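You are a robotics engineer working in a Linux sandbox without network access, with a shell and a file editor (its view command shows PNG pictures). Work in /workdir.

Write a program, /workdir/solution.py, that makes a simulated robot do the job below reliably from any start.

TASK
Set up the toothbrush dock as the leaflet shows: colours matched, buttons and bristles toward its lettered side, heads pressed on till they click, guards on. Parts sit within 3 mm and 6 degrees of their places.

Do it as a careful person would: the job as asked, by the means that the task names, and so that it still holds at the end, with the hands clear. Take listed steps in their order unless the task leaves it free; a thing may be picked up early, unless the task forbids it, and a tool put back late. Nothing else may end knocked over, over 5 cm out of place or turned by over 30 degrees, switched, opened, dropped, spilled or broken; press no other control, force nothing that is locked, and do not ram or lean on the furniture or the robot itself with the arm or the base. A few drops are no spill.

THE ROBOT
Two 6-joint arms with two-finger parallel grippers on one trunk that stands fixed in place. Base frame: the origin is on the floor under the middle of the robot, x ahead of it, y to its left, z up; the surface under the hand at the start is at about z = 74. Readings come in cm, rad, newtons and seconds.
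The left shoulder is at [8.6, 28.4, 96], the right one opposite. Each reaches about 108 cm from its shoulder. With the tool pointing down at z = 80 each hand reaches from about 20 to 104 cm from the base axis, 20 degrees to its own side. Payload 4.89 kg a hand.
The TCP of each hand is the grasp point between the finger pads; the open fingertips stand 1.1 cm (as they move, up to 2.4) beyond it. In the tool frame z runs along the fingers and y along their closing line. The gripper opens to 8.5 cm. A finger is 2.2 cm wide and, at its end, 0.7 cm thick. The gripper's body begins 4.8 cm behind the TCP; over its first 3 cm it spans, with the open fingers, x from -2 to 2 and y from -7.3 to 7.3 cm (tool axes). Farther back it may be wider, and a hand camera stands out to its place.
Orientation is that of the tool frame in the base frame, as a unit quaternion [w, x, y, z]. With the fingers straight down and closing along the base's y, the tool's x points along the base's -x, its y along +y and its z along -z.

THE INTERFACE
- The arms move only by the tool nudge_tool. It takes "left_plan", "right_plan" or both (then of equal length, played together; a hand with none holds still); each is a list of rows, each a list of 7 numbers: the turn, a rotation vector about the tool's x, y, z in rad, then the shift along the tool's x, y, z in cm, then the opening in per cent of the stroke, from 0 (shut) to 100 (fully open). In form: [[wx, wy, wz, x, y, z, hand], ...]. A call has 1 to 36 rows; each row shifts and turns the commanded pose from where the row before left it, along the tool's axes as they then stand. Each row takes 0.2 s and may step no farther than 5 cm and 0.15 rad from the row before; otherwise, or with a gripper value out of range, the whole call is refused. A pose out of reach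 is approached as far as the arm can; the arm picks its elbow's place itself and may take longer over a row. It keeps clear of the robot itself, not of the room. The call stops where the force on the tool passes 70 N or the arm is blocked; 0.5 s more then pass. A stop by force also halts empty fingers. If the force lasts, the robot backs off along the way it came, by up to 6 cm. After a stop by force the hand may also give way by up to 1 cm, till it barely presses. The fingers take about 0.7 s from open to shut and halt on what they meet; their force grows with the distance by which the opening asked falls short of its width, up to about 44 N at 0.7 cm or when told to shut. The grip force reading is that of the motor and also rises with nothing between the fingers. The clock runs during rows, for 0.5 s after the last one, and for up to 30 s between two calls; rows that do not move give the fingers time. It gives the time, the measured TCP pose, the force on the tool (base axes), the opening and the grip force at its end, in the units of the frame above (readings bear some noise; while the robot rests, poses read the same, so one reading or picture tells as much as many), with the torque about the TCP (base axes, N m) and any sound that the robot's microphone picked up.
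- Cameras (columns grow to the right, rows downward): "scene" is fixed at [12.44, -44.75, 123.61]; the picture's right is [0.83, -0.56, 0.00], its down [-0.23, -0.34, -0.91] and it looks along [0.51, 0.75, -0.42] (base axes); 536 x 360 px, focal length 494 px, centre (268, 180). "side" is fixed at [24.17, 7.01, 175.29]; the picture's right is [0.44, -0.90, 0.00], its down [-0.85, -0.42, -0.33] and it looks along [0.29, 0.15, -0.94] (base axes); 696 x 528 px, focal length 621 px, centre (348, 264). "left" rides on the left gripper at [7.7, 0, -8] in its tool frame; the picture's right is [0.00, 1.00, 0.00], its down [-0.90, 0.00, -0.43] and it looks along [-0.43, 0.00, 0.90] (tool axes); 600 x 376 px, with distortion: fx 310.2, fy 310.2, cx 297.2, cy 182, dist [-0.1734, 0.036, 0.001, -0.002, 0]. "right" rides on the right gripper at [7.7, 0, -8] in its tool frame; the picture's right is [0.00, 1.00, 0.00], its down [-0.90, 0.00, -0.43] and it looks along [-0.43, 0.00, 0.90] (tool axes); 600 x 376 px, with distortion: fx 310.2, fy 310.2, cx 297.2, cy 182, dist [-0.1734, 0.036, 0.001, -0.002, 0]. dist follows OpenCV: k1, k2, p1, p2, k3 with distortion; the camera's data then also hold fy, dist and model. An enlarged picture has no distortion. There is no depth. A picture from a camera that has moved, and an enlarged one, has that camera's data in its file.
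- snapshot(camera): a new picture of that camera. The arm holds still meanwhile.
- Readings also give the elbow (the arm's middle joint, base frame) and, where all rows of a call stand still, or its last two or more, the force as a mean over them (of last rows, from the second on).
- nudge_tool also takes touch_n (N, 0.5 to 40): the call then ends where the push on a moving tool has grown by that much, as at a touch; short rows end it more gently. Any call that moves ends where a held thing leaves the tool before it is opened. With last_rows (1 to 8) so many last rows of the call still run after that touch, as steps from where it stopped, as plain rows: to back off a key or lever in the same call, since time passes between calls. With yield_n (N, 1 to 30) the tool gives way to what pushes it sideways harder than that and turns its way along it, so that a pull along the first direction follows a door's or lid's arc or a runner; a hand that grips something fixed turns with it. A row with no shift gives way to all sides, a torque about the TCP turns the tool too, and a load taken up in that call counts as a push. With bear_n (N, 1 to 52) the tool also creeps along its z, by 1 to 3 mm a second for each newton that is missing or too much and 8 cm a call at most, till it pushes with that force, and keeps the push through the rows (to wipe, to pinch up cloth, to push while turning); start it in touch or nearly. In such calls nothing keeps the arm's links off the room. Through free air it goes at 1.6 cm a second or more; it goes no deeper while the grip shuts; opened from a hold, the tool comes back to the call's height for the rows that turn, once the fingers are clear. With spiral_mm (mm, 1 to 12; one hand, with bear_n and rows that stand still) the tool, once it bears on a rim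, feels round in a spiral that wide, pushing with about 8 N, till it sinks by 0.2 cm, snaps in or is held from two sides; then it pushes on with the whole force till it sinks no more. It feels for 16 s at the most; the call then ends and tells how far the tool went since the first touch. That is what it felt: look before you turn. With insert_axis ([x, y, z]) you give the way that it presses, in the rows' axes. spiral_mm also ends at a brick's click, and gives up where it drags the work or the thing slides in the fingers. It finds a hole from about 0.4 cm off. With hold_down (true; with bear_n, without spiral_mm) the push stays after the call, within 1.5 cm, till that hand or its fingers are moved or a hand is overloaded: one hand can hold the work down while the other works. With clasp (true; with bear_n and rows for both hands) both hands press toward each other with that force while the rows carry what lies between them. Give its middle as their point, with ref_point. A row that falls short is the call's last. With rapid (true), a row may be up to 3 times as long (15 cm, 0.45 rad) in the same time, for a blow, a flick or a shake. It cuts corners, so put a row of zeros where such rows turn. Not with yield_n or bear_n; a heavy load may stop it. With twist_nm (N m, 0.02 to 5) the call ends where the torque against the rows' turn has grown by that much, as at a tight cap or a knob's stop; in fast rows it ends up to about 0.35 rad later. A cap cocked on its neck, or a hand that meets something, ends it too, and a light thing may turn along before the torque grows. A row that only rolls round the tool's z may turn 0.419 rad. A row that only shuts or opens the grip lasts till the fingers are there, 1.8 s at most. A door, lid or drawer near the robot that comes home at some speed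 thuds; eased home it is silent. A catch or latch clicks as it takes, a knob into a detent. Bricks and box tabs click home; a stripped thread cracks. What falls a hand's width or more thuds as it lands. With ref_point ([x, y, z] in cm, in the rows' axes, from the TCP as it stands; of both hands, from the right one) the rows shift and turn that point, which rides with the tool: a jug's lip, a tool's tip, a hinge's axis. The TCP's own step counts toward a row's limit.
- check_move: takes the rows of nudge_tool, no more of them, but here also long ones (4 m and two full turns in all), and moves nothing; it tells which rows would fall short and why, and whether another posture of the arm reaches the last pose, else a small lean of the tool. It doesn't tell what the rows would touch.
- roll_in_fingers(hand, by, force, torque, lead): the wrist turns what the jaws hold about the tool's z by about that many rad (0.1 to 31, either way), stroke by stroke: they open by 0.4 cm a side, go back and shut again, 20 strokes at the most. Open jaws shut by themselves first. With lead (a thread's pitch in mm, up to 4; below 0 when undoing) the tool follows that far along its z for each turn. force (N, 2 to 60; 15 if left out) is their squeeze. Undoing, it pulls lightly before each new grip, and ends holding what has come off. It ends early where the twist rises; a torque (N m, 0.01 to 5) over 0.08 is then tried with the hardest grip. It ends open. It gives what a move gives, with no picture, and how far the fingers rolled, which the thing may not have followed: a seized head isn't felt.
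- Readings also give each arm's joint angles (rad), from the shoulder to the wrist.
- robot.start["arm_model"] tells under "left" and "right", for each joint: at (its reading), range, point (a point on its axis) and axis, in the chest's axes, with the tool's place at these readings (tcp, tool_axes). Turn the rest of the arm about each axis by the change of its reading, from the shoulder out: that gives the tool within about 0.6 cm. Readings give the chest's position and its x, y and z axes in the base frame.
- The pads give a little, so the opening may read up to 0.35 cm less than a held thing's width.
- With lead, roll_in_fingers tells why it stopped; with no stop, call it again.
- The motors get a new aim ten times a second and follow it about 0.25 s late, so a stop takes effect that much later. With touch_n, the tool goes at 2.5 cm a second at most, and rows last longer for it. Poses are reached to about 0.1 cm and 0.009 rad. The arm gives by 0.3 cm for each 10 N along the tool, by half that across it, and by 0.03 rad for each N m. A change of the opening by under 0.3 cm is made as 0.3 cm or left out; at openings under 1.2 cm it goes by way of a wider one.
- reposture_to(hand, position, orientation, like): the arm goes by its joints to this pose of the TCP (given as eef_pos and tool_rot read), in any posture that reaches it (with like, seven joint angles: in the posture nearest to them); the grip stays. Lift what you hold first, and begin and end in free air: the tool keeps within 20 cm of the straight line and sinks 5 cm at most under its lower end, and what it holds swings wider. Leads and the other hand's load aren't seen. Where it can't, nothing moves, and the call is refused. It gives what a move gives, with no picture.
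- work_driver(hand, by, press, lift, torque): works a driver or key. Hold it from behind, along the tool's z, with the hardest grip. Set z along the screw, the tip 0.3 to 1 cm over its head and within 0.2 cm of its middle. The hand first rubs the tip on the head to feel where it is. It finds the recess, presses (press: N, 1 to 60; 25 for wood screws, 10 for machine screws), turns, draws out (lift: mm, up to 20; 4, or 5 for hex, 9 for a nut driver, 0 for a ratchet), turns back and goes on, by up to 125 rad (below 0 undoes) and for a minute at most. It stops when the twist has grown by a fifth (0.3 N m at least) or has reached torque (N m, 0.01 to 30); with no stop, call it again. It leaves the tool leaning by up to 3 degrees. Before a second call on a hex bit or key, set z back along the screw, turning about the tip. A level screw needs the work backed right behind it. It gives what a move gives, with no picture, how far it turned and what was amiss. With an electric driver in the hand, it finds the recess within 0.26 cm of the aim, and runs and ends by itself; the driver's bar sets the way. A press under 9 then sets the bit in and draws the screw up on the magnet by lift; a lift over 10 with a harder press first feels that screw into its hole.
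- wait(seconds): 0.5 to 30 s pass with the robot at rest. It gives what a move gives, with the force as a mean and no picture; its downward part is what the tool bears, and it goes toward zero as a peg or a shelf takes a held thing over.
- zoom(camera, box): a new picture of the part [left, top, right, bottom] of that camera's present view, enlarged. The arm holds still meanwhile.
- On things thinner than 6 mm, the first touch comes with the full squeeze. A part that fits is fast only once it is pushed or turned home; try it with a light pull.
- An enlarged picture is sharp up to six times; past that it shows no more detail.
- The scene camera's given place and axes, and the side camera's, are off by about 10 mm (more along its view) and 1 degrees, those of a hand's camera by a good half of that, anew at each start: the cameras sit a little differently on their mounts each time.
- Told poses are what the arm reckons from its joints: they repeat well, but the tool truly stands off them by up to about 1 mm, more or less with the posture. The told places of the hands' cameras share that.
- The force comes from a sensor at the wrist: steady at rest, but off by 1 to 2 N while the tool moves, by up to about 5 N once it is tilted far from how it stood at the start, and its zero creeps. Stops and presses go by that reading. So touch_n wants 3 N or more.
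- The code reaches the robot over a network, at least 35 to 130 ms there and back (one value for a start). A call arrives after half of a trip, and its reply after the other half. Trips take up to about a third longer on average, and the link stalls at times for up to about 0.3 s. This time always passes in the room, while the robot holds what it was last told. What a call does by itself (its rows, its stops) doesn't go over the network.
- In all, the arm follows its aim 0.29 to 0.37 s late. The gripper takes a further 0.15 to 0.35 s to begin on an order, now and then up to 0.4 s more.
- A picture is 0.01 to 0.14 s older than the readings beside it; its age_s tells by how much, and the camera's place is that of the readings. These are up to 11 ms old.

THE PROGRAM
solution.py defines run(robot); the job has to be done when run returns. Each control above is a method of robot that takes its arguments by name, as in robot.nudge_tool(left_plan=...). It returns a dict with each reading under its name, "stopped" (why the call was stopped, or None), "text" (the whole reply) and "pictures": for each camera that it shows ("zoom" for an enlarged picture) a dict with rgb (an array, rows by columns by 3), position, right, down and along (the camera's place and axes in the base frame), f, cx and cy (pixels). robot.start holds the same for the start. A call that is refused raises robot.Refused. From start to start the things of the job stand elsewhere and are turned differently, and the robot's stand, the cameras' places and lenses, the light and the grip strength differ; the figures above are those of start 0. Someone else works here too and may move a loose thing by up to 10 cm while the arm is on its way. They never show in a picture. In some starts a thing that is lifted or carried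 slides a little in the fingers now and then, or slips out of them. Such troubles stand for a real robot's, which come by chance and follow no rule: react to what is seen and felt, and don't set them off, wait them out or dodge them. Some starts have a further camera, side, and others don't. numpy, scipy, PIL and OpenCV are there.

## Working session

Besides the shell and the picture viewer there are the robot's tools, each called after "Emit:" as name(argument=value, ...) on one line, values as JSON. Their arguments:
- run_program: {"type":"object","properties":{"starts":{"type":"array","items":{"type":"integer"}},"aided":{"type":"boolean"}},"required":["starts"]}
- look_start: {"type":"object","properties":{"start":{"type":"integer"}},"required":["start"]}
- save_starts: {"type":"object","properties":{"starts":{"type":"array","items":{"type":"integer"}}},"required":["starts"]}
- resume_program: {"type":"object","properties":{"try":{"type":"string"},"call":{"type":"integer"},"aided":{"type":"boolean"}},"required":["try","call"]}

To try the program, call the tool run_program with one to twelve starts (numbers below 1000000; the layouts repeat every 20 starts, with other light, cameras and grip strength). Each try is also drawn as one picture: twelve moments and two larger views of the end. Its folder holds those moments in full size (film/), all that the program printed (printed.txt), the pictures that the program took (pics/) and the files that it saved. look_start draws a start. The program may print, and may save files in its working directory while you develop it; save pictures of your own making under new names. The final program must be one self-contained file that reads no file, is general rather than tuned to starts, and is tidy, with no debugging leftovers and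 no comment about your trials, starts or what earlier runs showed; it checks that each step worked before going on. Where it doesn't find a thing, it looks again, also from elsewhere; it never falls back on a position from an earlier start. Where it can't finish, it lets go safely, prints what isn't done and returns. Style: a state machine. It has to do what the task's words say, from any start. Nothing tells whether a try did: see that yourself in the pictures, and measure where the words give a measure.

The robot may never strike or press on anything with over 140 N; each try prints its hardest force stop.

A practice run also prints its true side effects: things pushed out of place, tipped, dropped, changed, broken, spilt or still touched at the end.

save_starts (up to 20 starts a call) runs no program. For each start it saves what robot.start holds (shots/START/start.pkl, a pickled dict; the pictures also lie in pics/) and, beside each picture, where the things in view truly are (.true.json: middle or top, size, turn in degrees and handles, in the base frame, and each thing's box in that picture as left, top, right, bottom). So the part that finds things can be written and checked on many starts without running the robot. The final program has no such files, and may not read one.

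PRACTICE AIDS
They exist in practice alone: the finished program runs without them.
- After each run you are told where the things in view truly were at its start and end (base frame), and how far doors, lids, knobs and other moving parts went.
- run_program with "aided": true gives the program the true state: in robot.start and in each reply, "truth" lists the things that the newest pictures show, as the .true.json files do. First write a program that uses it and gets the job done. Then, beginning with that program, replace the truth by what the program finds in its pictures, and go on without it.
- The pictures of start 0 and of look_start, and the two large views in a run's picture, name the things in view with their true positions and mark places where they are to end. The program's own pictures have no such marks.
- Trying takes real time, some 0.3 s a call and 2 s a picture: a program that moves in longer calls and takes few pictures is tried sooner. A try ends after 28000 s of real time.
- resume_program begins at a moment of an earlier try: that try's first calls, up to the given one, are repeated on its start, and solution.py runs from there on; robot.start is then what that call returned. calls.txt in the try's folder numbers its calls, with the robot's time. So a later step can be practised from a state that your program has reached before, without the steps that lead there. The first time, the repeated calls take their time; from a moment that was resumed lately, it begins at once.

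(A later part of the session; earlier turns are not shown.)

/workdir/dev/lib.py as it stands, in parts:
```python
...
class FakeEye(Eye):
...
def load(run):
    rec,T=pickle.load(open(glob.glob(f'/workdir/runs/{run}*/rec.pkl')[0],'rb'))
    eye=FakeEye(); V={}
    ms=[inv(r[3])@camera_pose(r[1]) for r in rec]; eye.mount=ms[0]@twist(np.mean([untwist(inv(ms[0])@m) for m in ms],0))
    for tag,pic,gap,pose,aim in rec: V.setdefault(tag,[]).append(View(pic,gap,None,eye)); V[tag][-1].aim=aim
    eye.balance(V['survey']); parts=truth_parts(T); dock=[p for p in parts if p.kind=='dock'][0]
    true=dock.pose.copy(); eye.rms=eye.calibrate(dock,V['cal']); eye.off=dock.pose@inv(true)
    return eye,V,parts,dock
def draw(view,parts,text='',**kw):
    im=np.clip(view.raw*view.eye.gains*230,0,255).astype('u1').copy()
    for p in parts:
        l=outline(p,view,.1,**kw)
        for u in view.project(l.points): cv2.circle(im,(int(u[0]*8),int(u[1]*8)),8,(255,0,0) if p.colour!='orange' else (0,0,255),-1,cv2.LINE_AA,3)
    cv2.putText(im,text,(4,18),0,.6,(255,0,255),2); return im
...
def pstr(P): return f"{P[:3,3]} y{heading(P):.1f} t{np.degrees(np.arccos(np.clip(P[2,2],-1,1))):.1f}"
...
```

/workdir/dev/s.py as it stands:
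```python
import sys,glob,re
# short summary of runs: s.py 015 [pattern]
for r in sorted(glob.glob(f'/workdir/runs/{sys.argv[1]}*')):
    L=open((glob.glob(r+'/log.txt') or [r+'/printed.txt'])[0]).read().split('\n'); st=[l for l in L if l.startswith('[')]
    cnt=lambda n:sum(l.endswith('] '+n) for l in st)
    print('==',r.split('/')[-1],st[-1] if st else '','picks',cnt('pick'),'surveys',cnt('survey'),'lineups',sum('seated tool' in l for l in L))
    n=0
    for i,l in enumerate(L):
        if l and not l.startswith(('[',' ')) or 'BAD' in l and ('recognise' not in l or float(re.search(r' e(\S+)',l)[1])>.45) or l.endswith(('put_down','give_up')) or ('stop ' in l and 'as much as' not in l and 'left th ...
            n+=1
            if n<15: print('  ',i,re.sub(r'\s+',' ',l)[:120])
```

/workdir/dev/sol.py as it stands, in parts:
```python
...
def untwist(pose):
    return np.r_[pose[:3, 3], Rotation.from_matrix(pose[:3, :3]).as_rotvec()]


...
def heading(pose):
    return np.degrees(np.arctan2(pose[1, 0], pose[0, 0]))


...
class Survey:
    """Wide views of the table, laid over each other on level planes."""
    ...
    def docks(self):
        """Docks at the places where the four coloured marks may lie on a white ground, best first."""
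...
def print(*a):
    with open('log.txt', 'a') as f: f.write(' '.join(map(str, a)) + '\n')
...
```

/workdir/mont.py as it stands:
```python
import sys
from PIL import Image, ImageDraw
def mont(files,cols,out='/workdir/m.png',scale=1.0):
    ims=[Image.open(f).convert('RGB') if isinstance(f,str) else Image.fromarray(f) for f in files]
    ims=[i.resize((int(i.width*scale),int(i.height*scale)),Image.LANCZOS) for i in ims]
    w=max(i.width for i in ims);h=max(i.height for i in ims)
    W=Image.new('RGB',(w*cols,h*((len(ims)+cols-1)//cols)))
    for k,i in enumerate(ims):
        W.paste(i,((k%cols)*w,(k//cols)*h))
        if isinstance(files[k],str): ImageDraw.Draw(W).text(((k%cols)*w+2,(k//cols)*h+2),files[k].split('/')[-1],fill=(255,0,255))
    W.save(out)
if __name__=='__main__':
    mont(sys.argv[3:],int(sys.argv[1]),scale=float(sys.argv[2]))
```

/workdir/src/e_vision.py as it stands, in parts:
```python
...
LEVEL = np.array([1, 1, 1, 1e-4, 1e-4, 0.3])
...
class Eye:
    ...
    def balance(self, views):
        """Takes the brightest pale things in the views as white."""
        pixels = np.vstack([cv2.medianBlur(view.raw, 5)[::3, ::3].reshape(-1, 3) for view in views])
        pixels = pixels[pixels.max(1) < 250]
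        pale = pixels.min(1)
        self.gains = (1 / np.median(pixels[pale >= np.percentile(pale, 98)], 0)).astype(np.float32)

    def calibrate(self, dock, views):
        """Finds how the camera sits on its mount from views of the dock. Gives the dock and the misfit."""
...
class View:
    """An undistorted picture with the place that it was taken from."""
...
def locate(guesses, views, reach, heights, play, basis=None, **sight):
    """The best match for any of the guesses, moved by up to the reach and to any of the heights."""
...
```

```bash
cd /workdir && python3 dev/s.py 022
```

```text
== 022_start20 [550 t1246 cpu103] finish picks 16 surveys 1 lineups 16
== 022_start21 [565 t1283 cpu126] finish picks 16 surveys 1 lineups 16
   18  #6 held blue handle [62.99 23.9 79.27] y90.7 t0.5 d[-0.03 -0.05 0.02] e0.40 ev-11 BAD | T[-0. 0.01 0.11] y90 t0
   43  #15 held orange handle [51.11 24.02 79.06] y90.8 t0.3 d[-0.02 -0.04 0.01] e0.42 ev9 BAD | T[-0.01 -0.02 0.21] y-270 t1
   65  #22 held purple handle [45.21 23.93 79.15] y90.7 t0.1 d[-0.02 -0.05 0.03] e0.40 ev-14 BAD | T[0.01 0.02 0.23] y-270 t1
   87  #29 held green handle [57.07 23.99 79.15] y90.9 t0.4 d[-0.04 -0.06 -0.01] e0.41 ev-2 BAD | T[ 0. -0.06 0.23] y-268 t0
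   219  #74 held head [51.12 24.01 93.6 ] y90.9 t0.5 d[-0.03 0. -0.02] e0.34 ev8 BAD | T[-0.02 -0.04 0.22] y-269 t0
== 022_start22 [555 t1199 cpu101] finish picks 16 surveys 1 lineups 16
== 022_start32 [1222 t2586 cpu241] finish picks 16 surveys 18 lineups 15
   3 calibrate: the views of the dock do not agree
   22  #6 held orange handle [63.74 13.78 79.12] y-93.5 t0.2 d[-0. 0.01 0. ] e0.36 ev2 BAD | T[0.08 0.18 0.25] y-92 t0
   48  #15 SLID orange handle [64.24 13.93 78.54] y-93.5 t2.3 d[ 0.21 -0.02 -0.58] e0.40 ev18 BAD | T[-0.02 0.14 0.86] y-95 t1
   74  #24 SLID orange handle [64.06 14.02 78.62] y-93.5 t2.0 d[ 0.12 0.11 -0.53] e0.41 ev19 BAD | T[-0. 0.12 0.78] y-93 t1
   96  #31 SLID blue handle [52.08 14.67 78.49] y-93.4 t1.8 d[ 0.16 0.04 -0.66] e0.39 ev13 BAD | T[-0.03 0.05 0.9 ] y-87 t0
   122  #40 SLID blue handle [52.31 14.65 78.61] y-93.3 t2.5 d[ 0.22 0.04 -0.6 ] e0.41 ev17 BAD | T[-0.09 0.09 0.79] y-92 t1
   144  #47 held purple handle [69.93 13.57 79.15] y-93.4 t0.1 d[ 0.04 -0.01 0. ] e0.38 ev14 BAD | T[0.08 0.18 0.23] y-92 t1
   176  #60 SLID green handle [58.03 14.2 78.44] y-93.3 t1.9 d[ 0.17 0.07 -0.64] e0.42 ev28 BAD | T[-0.09 0.15 0.85] y-93 t1
   204  #71 held purple handle [69.73 13.44 79.13] y-93.4 t0.3 d[0.02 0.01 0.01] e0.38 ev15 BAD | T[0.1 0.18 0.24] y-91 t0
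   287 carry: stopped in row 7 (left hand): the held thing left the tool; the commanded pose is now the measured one
   302  stop stopped in row 13 (left hand): the force on the tool passed its limit at 70 [46.76, -36.74, 97.23] [-2.8, 7.7, -0.
   303 take_stock: stopped in row 13 (left hand): the force on the tool passed its limit at 70 N (the readings are from after t
   306 survey: the arm fell short
   328  stop stopped in row 11 (left hand): the force on the tool passed its limit at 82 [47.44, -36.72, 85.78] [-4.6, 10.0, -3
== 022_start36 [566 t1284 cpu104] finish picks 16 surveys 1 lineups 16
== 022_start37 [807 t1864 cpu191] finish picks 24 surveys 4 lineups 17
   18 carry: stopped in row 8 (left hand): the held thing left the tool; the commanded pose is now the measured one
   156 pick: the fingers did not close on the blue ring
   281 pick: stopped in row 8 (left hand): the held thing left the tool; the commanded pose is now the measured one
   401 [691 t1557 cpu154] put_down
   414 [714 t1628 cpu168] put_down
   426 [734 t1677 cpu178] put_down
   439 [759 t1753 cpu184] put_down
== 022_start38 [546 t1257 cpu103] finish picks 16 surveys 1 lineups 16
== 022_start39 [545 t1209 cpu102] finish picks 16 surveys 1 lineups 16
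```

```bash
cd /workdir && sed -n '1,12p;283,335p' runs/022_start32/log.txt | grep -v -E '\] (check|recover)$' | sed 's/  */ /g' | cut -c1-165; grep 'force on the tool passed' runs/022_start32/log.txt | grep '^ ' | sed 's/.*limit at//' | cut -c1-80; for r in runs/022*; do grep -A1 '\] calibrate' $r/log.txt | grep '^ ' | sed 's/  */ /g' | cut -c1-110; done
```

```text
[0 t0 cpu1] start
[1 t2 cpu1] survey
[18 t23 cpu1] calibrate
calibrate: the views of the dock do not agree
[32 t70 cpu8] survey
[49 t96 cpu8] calibrate
 [-0.28 -0.53 1.01 -0.01 0.01 0. ] [60.68 13.88 77.38] y-93.6 t0.0
[63 t141 cpu20] take_stock
 #1 recognise blue handle [67.87 44.69 74.36] y179.2 t0.0 d[-0.21 -0.06 0.28] e0.80 ev240 | T[-0.03 0.01 0.21] y-180 t0
 #2 recognise green handle [67.74 55.9 74.45] y179.8 t0.0 d[-0.09 0.15 0.37] e0.72 ev233 | T[ 0.1 -0. 0.12] y-180 t0
 #3 recognise orange handle [67.82 39.05 74.39] y178.7 t0.0 d[ 0.23 -0.2 0.31] e0.77 ev210 | T[0.03 0.05 0.18] y-180 t0
[436 t992 cpu129] pick
 gap 1.95 held [ 0.04 0. -2.79] y165.1 t1.2
[442 t1001 cpu129] carry
 heard thud [62.0, 40.14, 97.94] [0.6, 0.1, 0.2]
 stop stopped in row 7 (left hand): the held thing left the tool; the commanded p [62.0, 40.14, 97.94] [0.6, 0.1, 0.2]
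carry: stopped in row 7 (left hand): the held thing left the tool; the commanded pose is now the measured one
[447 t1007 cpu129] survey
[464 t1032 cpu129] find_dock
 #102 dock_at dock [60.64 14. 77.38] y-93.6 t0.0 d[-0.19 0.19 -0. ] e0.71 ev434 | T[ 0.06 -0.2 0.22] y-94 t0
 #103 recognise blue ring [51.38 14.88 88.35] y0.0 t0.3 d[-0.28 0.31 -0.12] e0.06 ev-10 BAD | T[12.22 -1.17 0.35] y5 t0
[472 t1048 cpu133] take_stock
 #104 recognise blue ring [61.86 40.09 74.08] y-0.0 t0.3 d[-0.39 -0.91 0.01] e0.83 ev109 | T[-0.06 0.01 0.52] y-114 t0
 #105 recognise green ring [66.31 33.54 73.5 ] y-0.0 t0.8 d[-0.01 -0.06 -0.01] e0.76 ev115 | T[-0.01 0.07 0.51] y-174 t0
 #106 recognise orange ring [63.79 13.61 87.7 ] y-0.0 t0.9 d[ 0.21 0. -0.52] e0.39 ev2 BAD | T[-0.18 0.1 1. ] y5 t0
 #107 recognise orange ring [46.41 12.58 74.48] y-12.0 t94.9 d[-0.72 -0.61 -0.03] e0.22 ev5 BAD | T[17.57 1.06 14.65] y5 t0
 #108 recognise orange ring [45.4 16.49 75.49] y116.0 t90.3 d[-1.2 -0.26 1.02] e0.18 ev-10 BAD | T[17.8 -2.79 13.61] y5 t0
 #109 recognise orange ring [46.24 12.02 74.77] y-9.0 t101.0 d[-0.89 1.31 0.22] e0.21 ev-10 BAD | T[17.74 1.64 14.4 ] y5 t0
 #110 recognise orange ring [51.89 57.33 74.69] y15.1 t83.3 d[-0.22 1.34 0.26] e0.30 ev-2 BAD | T[ 9.52 -17.24 0.27] y-114 t0
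 stop stopped in row 13 (left hand): the force on the tool passed its limit at 70 [46.76, -36.74, 97.23] [-2.8, 7.7, -0.2]
take_stock: stopped in row 13 (left hand): the force on the tool passed its limit at 70 N (the readings are from after the stop); the commanded pose is now the measu
[502 t1119 cpu137] survey
survey: the arm fell short
[504 t1124 cpu137] survey
[521 t1145 cpu138] find_dock
 #111 dock_at dock [60.88 13.81 77.38] y-93.9 t0.0 d[ 0.24 -0.19 -0. ] e0.91 ev520 | T[-0.18 -0.01 0.22] y-94 t0
[525 t1154 cpu142] take_stock
 #112 recognise blue ring [61.91 40.1 74.11] y0.0 t0.3 d[0.05 0.01 0.02] e0.82 ev121 | T[-0.11 0. 0.5 ] y-114 t0
 #113 recognise green ring [66.37 33.57 73.46] y-0.0 t0.9 d[ 0.06 0.04 -0.04] e0.81 ev127 | T[-0.07 0.03 0.55] y-174 t0
 #114 recognise orange ring [46.52 83.95 75.2 ] y156.4 t81.6 d[-1.32 1.14 0.78] e0.15 ev-33 BAD | T[ 15.62 -44.04 -0.26] y-114 t0
 #115 recognise orange ring [46.52 80.44 75.57] y149.7 t81.6 d[-1.32 1.13 1.15] e0.16 ev-31 BAD | T[ 15.62 -40.53 -0.63] y-114 t0
 #116 recognise orange ring [ 57.88 -39.99 73.41] y-0.0 t0.1 d[ 1.13 -0.99 -0.67] e0.09 ev-60 BAD | T[ 5.72 53.69 15.3 ] y5 t0
 #117 recognise orange ring [46.37 78. 75.46] y149.6 t81.6 d[-1.22 1.19 1.04] e0.16 ev-30 BAD | T[ 15.77 -38.09 -0.51] y-114 t0
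 #118 recognise orange ring [81.81 84.77 75.33] y84.1 t82.6 d[-0.45 1.41 0.9 ] e0.28 ev-20 BAD | T[-20. -45.06 -0.38] y-114 t0
 #119 recognise orange ring [51.87 84.68 75.21] y98.3 t75.8 d[-0.4 1.31 0.83] e0.31 ev-13 BAD | T[ 9.95 -44.96 -0.31] y-114 t0
 #120 recognise orange ring [52.64 54.82 74.77] y-12.2 t99.2 d[-0.25 1.36 0.23] e0.35 ev14 BAD | T[ 9.55 -14.76 0.29] y-114 t0
 #121 recognise orange ring [45.77 18.03 75.25] y3.5 t85.3 d[-0.84 -1.23 0.8 ] e0.12 ev-22 BAD | T[17.44 -4.32 13.82] y5 t0
 #122 recognise orange ring [52.64 40.6 74.79] y-11.7 t99.8 d[-0.25 1.38 0.25] e0.39 ev22 BAD | T[ 9.55 -0.53 0.27] y-114 t0
 #123 recognise orange ring [74.22 83.93 74.65] y155.8 t81.4 d[-1.37 1.38 0.23] e0.11 ev-42 BAD | T[-12.08 -44.03 0.29] y-114 t0
 #124 recognise orange ring [51.75 37.15 74.78] y-2.5 t79.6 d[-0.36 0.38 0.38] e0.33 ev13 BAD | T[9.66 2.97 0.14] y-114 t0
 #125 recognise orange ring [ 71.99 -29.88 74.41] y23.7 t81.4 d[ 1.07 1.33 -0.01] e0.13 ev-38 BAD | T[-2.62 42.97 14.63] y-52 t0
 #126 recognise orange ring [73.81 81.45 75.3 ] y156.5 t81.9 d[-1.28 1.39 0.88] e0.17 ev-28 BAD | T[-11.67 -41.54 -0.35] y-114 t0
 stop stopped in row 11 (left hand): the force on the tool passed its limit at 82 [47.44, -36.72, 85.78] [-4.6, 10.0, -3.7]
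take_stock: stopped in row 11 (left hand): the force on the tool passed its limit at 82 N (the readings are from after the stop); the commanded pose is now the measu
[595 t1328 cpu150] survey
survey: the arm fell short
[597 t1335 cpu150] survey
 70 [46.76, -36.74, 97.23] [-2.8, 7.7, -0.2]
 82 [47.44, -36.72, 85.78] [-4.6, 10.0, -3.7]
 82 [47.55, -36.65, 85.6] [0.1, -0.1, 0.4]
 79 [47.48, -36.62, 85.45] [0.7, 0.4, 0.1]
 76 [48.09, -36.71, 85.79] [-0.7, 3.5, 2.4]
 81 [49.79, -36.8, 84.83] [-4.9, 10.2, 4.0]
 [ 0.29 0.29 0.74 0. 0. -0. ] [53.07 22.3 77.55] y-93.5 t0.0
 [ 0.12 -0.29 0.87 -0. 0.01 -0. ] [54.16 23.99 77.42] y90.6 t0.0
 [ 0.1 -0.12 0.33 0.01 0.01 0.01] [68.04 19.52 77.57] y48.1 t0.0
 [-0.28 -0.53 1.01 -0.01 0.01 0. ] [60.68 13.88 77.38] y-93.6 t0.0
 [-0.58 -0.2 -0.18 -0. -0.01 0. ] [65.52 18.91 77.58] y37.2 t0.0
 [ 0.07 0.01 0.34 -0.02 -0.01 0.01] [57.54 20.11 77.6 ] y-66.5 t0.0
 [0. 0.05 0.17 0. 0.01 0.01] [52.68 9.94 77.56] y-58.6 t0.0
 [-0.36 0.32 0.66 0.01 -0. 0. ] [66.32 20.29 77.41] y-82.5 t0.0
```

View /workdir/runs/022_start32/film.png

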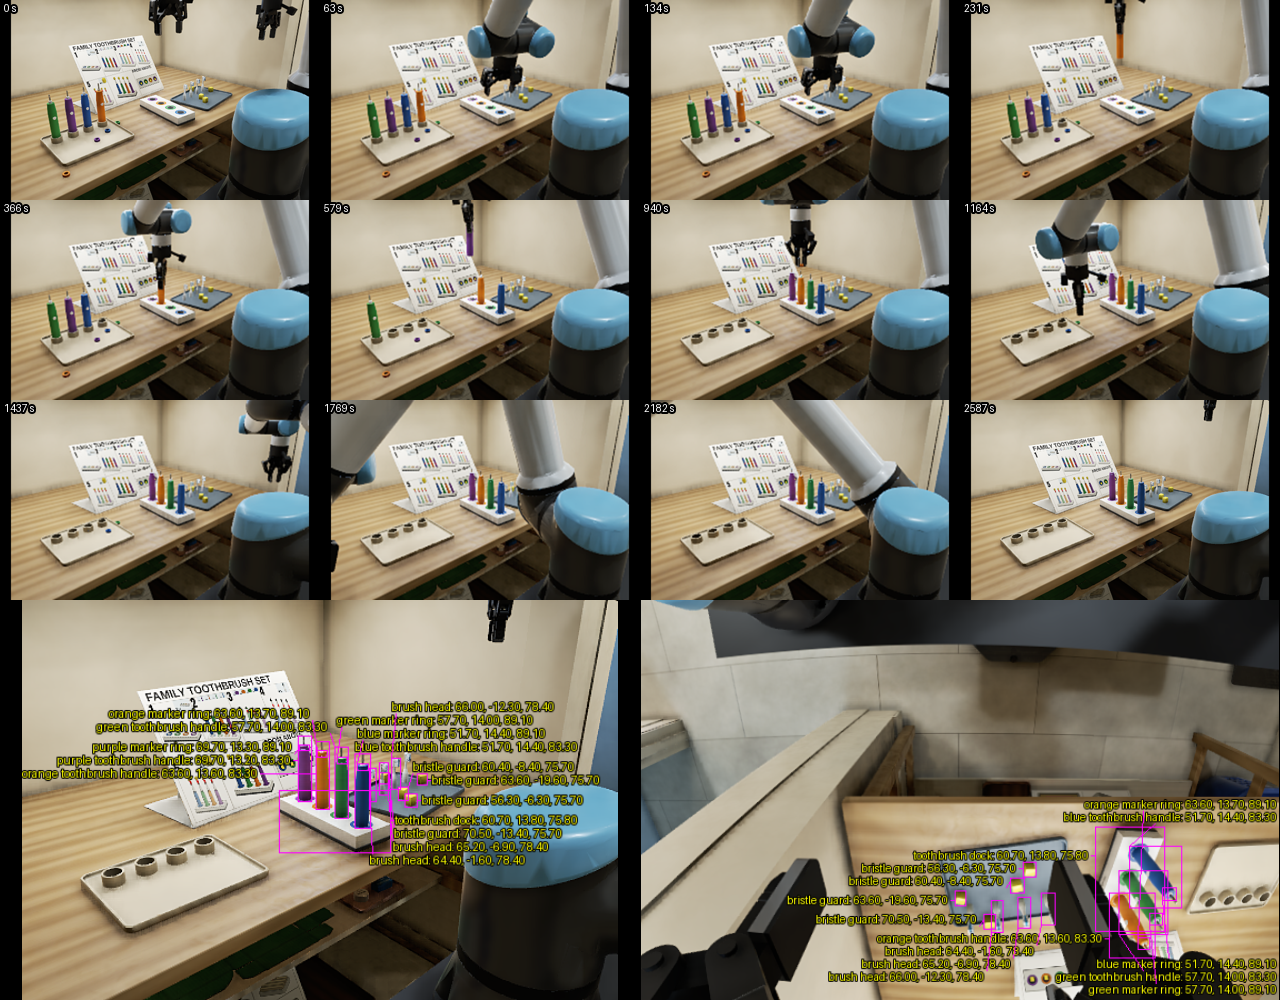

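```bash
cd /workdir && ls runs/022_start32/pics | head -40 | tr '\n' ' '; cat runs/022_start32/pics/$(ls runs/022_start32/pics | grep json | sed -n 12p) | head -c 700; echo; head -20 runs/022_start32/calls.txt | cut -c1-130 | tail -4
```

```text
000_left.json 000_left.png 000_right.json 000_right.png 000_scene.json 000_scene.png 000_side.json 000_side.png 005_zoom.json 005_zoom.png 007_zoom.json 007_zoom.png 010_zoom.json 010_zoom.png 012_zoom.json 012_zoom.png 014_zoom.json 014_zoom.png 017_zoom.json 017_zoom.png 019_zoom.json 019_zoom.png 021_zoom.json 021_zoom.png 024_zoom.json 024_zoom.png 026_zoom.json 026_zoom.png 029_zoom.json 029_zoom.png 032_zoom.json 032_zoom.png 035_zoom.json 035_zoom.png 038_zoom.json 038_zoom.png 041_zoom.json 041_zoom.png 045_zoom.json 045_zoom.png {"position": [55.19, -4.97, 116.05], "right": [0.0003, 1.0, 0.0002], "down": [0.9031, -0.0004, 0.4294], "along": [0.4294, 0.0, -0.9031], "f": 245.2, "cx": 293.3, "cy": 183.1, "age_s": 0.019}
17 23.4 s nudge_tool
18 23.4 s zoom
19 34.3 s nudge_tool
20 34.3 s zoom
```

```bash
cd /workdir && cat >> dev/lib.py <<'E'
import json
def zooms(run):
    r=glob.glob(f'/workdir/runs/{run}*')[0]; out=[]
    for f in sorted(glob.glob(r+'/pics/*_zoom.json'),key=lambda f:int(f.split('/')[-1].split('_')[0]))[:31]:
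        p=json.load(open(f)); p['rgb']=cv2.imread(f[:-4]+'png')[:,:,::-1].copy(); out.append(p)
    return out
def calset(run,second=False):
    P=zooms(run); st=pickle.load(open(sorted(glob.glob(f'/workdir/runs/{run}*/s0*.pkl'))[-1],'rb')); eye=FakeEye(); eye.mount=st['eye'][0]
    V=[View(p,8.5,None,eye) for p in P]; V=V[15:] if second else V; eye.balance(V[:8]); return eye,Survey(V[:8]),V[8:15]
E
cat > /tmp/x.py <<'E'
exec(open('/workdir/dev/lib.py').read())
ims=[]
for second in (0,1):
    eye,s,V=calset('022_start32',second); dock=s.docks()[0]; print(pstr(dock.pose))
    ms=[locate([dock],[v],1.8,(0,),LEVEL) for v in V]; print([(round(m.edges,2),(m.part.middle-dock.middle).round(1).tolist(),round(heading(m.part.pose))) for m in ms])
    for i in range(3):
        rms=eye.calibrate(dock,V); print(round(rms,3),untwist(eye.error),pstr(dock.pose),[round(locate([dock],[v],.3,(0,),LEVEL).edges,2) for v in V])
    ims+=[cv2.resize(draw(v,[m.part]),(300,188)) for v,m in zip(V,ms)]
cv2.imwrite('m.png',np.vstack([np.hstack(ims[:7]),np.hstack(ims[7:])])[:,:,::-1])
E
python3 /tmp/x.py | sed 's/np.float..//g'
```

```text
[61.   13.75 77.6 ] y-92.0 t0.0
[((0.65), [0.0, -0.0, 0.1], -92), ((0.5), [0.1, -0.8, -0.1], -92), ((0.95), [-0.3, 0.1, 0.8], -94), ((0.94), [-0.2, 0.2, 0.8], -93), ((0.96), [-0.4, -0.2, 0.8], -93), ((0.49), [0.6, -0.2, -0.1], -92), ((0.97), [-0.3, 0.3, 0.9], -93)]
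0.065 [-0.893 -0.643  0.86  -0.012  0.035 -0.002] [60.678 13.893 77.471] y-92.8 t0.0 [(0.95), (0.8), (0.85), (0.88), (0.83), (0.79), (0.91)]
0.032 [-0.296  0.185  0.648  0.015  0.012 -0.001] [60.721 13.891 77.697] y-93.3 t0.0 [(0.96), (0.97), (0.95), (0.94), (0.95), (0.96), (0.96)]
0.024 [ 0.174  0.077  0.841  0.013 -0.006  0.005] [60.718 13.893 77.586] y-94.1 t0.0 [(0.96), (0.97), (0.95), (0.95), (0.97), (0.96), (0.97)]
[61.  13.5 77.6] y-92.0 t0.0
[((0.97), [-0.4, 0.4, 1.0], -94), ((0.49), [-0.1, -0.4, -0.0], -91), ((0.95), [-0.3, 0.4, 0.8], -94), ((0.94), [-0.2, 0.5, 0.8], -94), ((0.93), [-0.4, 0.2, 0.7], -93), ((0.49), [0.6, 0.1, -0.1], -92), ((0.97), [-0.3, 0.6, 0.9], -93)]
0.044 [-0.337 -0.713  1.109 -0.011  0.014 -0.   ] [60.691 13.869 77.271] y-93.5 t0.0 [(0.96), (0.93), (0.9), (0.93), (0.87), (0.93), (0.96)]
0.029 [ 0.101 -0.069  0.908  0.01  -0.003  0.004] [60.719 13.88  77.506] y-94.0 t0.0 [(0.97), (0.97), (0.96), (0.94), (0.96), (0.97), (0.97)]
0.023 [ 0.272  0.104  0.821  0.013 -0.008  0.007] [60.719 13.903 77.612] y-94.2 t0.0 [(0.97), (0.97), (0.96), (0.94), (0.97), (0.96), (0.97)]
```

View /workdir/m.png

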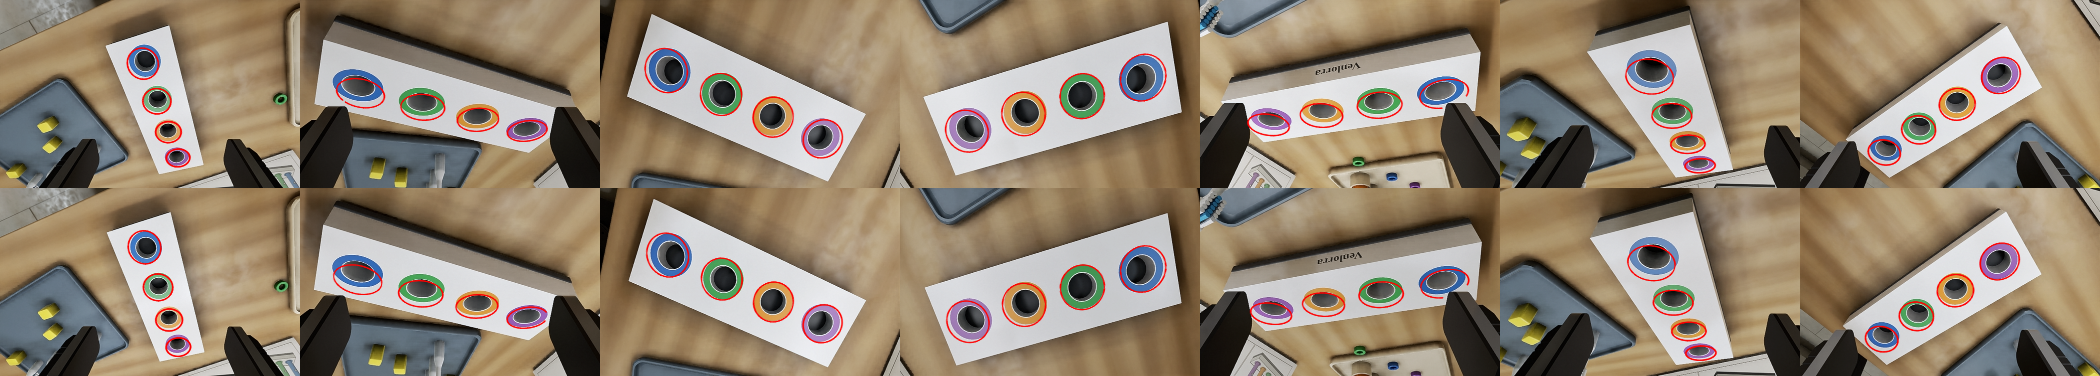

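```bash
cd /workdir; wc -l src/*; cat build.sh; cat dev/lib.py
```

```text
   68 src/a_geometry.py
  144 src/b_shapes.py
  208 src/d_arm.py
  390 src/e_vision.py
  141 src/f_survey.py
  128 src/g_plan.py
  209 src/h_bench.py
  444 src/i_job.py
 1732 total
#!/bin/bash
# build.sh [extra dev files] -> solution.py
cd /workdir; cat src/[a-z]_*.py "$@" > solution.py; cp solution.py dev/sol.py; python3 -m py_compile solution.py
import sys,glob,pickle,time
sys.path[:0]=['/workdir','/workdir/dev']
from mont import mont
exec(''.join(open(f).read() for f in sorted(glob.glob('/workdir/src/[a-z]_*.py'))))
_src=open('/workdir/dev/collect.py').read(); exec(_src[:_src.index('def run')])
np.set_printoptions(precision=3,suppress=True,linewidth=200)
class FakeEye(Eye):
    def __init__(s): s.error=np.eye(4); s.gains=np.full(3,1/255,'f4')
def load(run):
    rec,T=pickle.load(open(glob.glob(f'/workdir/runs/{run}*/rec.pkl')[0],'rb'))
    eye=FakeEye(); V={}
    ms=[inv(r[3])@camera_pose(r[1]) for r in rec]; eye.mount=ms[0]@twist(np.mean([untwist(inv(ms[0])@m) for m in ms],0))
    for tag,pic,gap,pose,aim in rec: V.setdefault(tag,[]).append(View(pic,gap,None,eye)); V[tag][-1].aim=aim
    eye.balance(V['survey']); parts=truth_parts(T); dock=[p for p in parts if p.kind=='dock'][0]
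    true=dock.pose.copy(); eye.rms=eye.calibrate(dock,V['cal']); eye.off=dock.pose@inv(true)
    return eye,V,parts,dock
def draw(view,parts,text='',**kw):
    im=np.clip(view.raw*view.eye.gains*230,0,255).astype('u1').copy()
    for p in parts:
        l=outline(p,view,.1,**kw)
        for u in view.project(l.points): cv2.circle(im,(int(u[0]*8),int(u[1]*8)),8,(255,0,0) if p.colour!='orange' else (0,0,255),-1,cv2.LINE_AA,3)
    cv2.putText(im,text,(4,18),0,.6,(255,0,255),2); return im
def unpack(vs,e):
    eye=FakeEye(); eye.mount,eye.error,eye.gains=e[:3]
    return eye,[View(p,g,None if h is None else Part(*h),eye) for p,g,h in vs]
def fit(run,n):
    d=pickle.load(open(glob.glob(f'/workdir/runs/{run}*/f{n:03d}.pkl')[0],'rb'))
    d['eye'],d['views']=unpack(d['views'],d['eye']); d['guess']=Part(*d['guess']); d['others']=[Part(*o) for o in d['others']]; d['part']=d['guess'].at(d['pose']); return d
def pstr(P): return f"{P[:3,3]} y{heading(P):.1f} t{np.degrees(np.arccos(np.clip(P[2,2],-1,1))):.1f}"
def survey(run,n):
    vs,e,done=pickle.load(open(glob.glob(f'/workdir/runs/{run}*/survey{n}.pkl')[0],'rb'))
    eye,views=unpack(vs,e); s=Survey(views); b=Bench(); b.done=done; b.dock=s.docks()[0]; return s,b
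def state(run,call):
    f=[f for f in sorted(glob.glob(f'/workdir/runs/{run}*/s0*.pkl')) if int(f[-8:-4])<=call][-1]; return pickle.load(open(f,'rb'))
def bench_at(run,n,call):
    st=state(run,call); vs,e,_=pickle.load(open(glob.glob(f'/workdir/runs/{run}*/survey{n}.pkl')[0],'rb')); eye,views=unpack(vs,e)
    b=Bench(); b.done,b.tried,b.dock,b.table=set(st['done']),set(st['tried']),Part(*st['dock']),st['table']; b.stands=[Part(*s) for s in st['stands']]; b.cabinet=b.dock.pose[0,3]+21
    b.chart(Survey(views)); return b
import json
def zooms(run):
    r=glob.glob(f'/workdir/runs/{run}*')[0]; out=[]
    for f in sorted(glob.glob(r+'/pics/*_zoom.json'),key=lambda f:int(f.split('/')[-1].split('_')[0]))[:31]:
        p=json.load(open(f)); p['rgb']=cv2.imread(f[:-4]+'png')[:,:,::-1].copy(); out.append(p)
    return out
def calset(run,second=False):
    P=zooms(run); st=pickle.load(open(sorted(glob.glob(f'/workdir/runs/{run}*/s0*.pkl'))[-1],'rb')); eye=FakeEye(); eye.mount=st['eye'][0]
    V=[View(p,8.5,None,eye) for p in P]; V=V[15:] if second else V; eye.balance(V[:8]); return eye,Survey(V[:8]),V[8:15]
```

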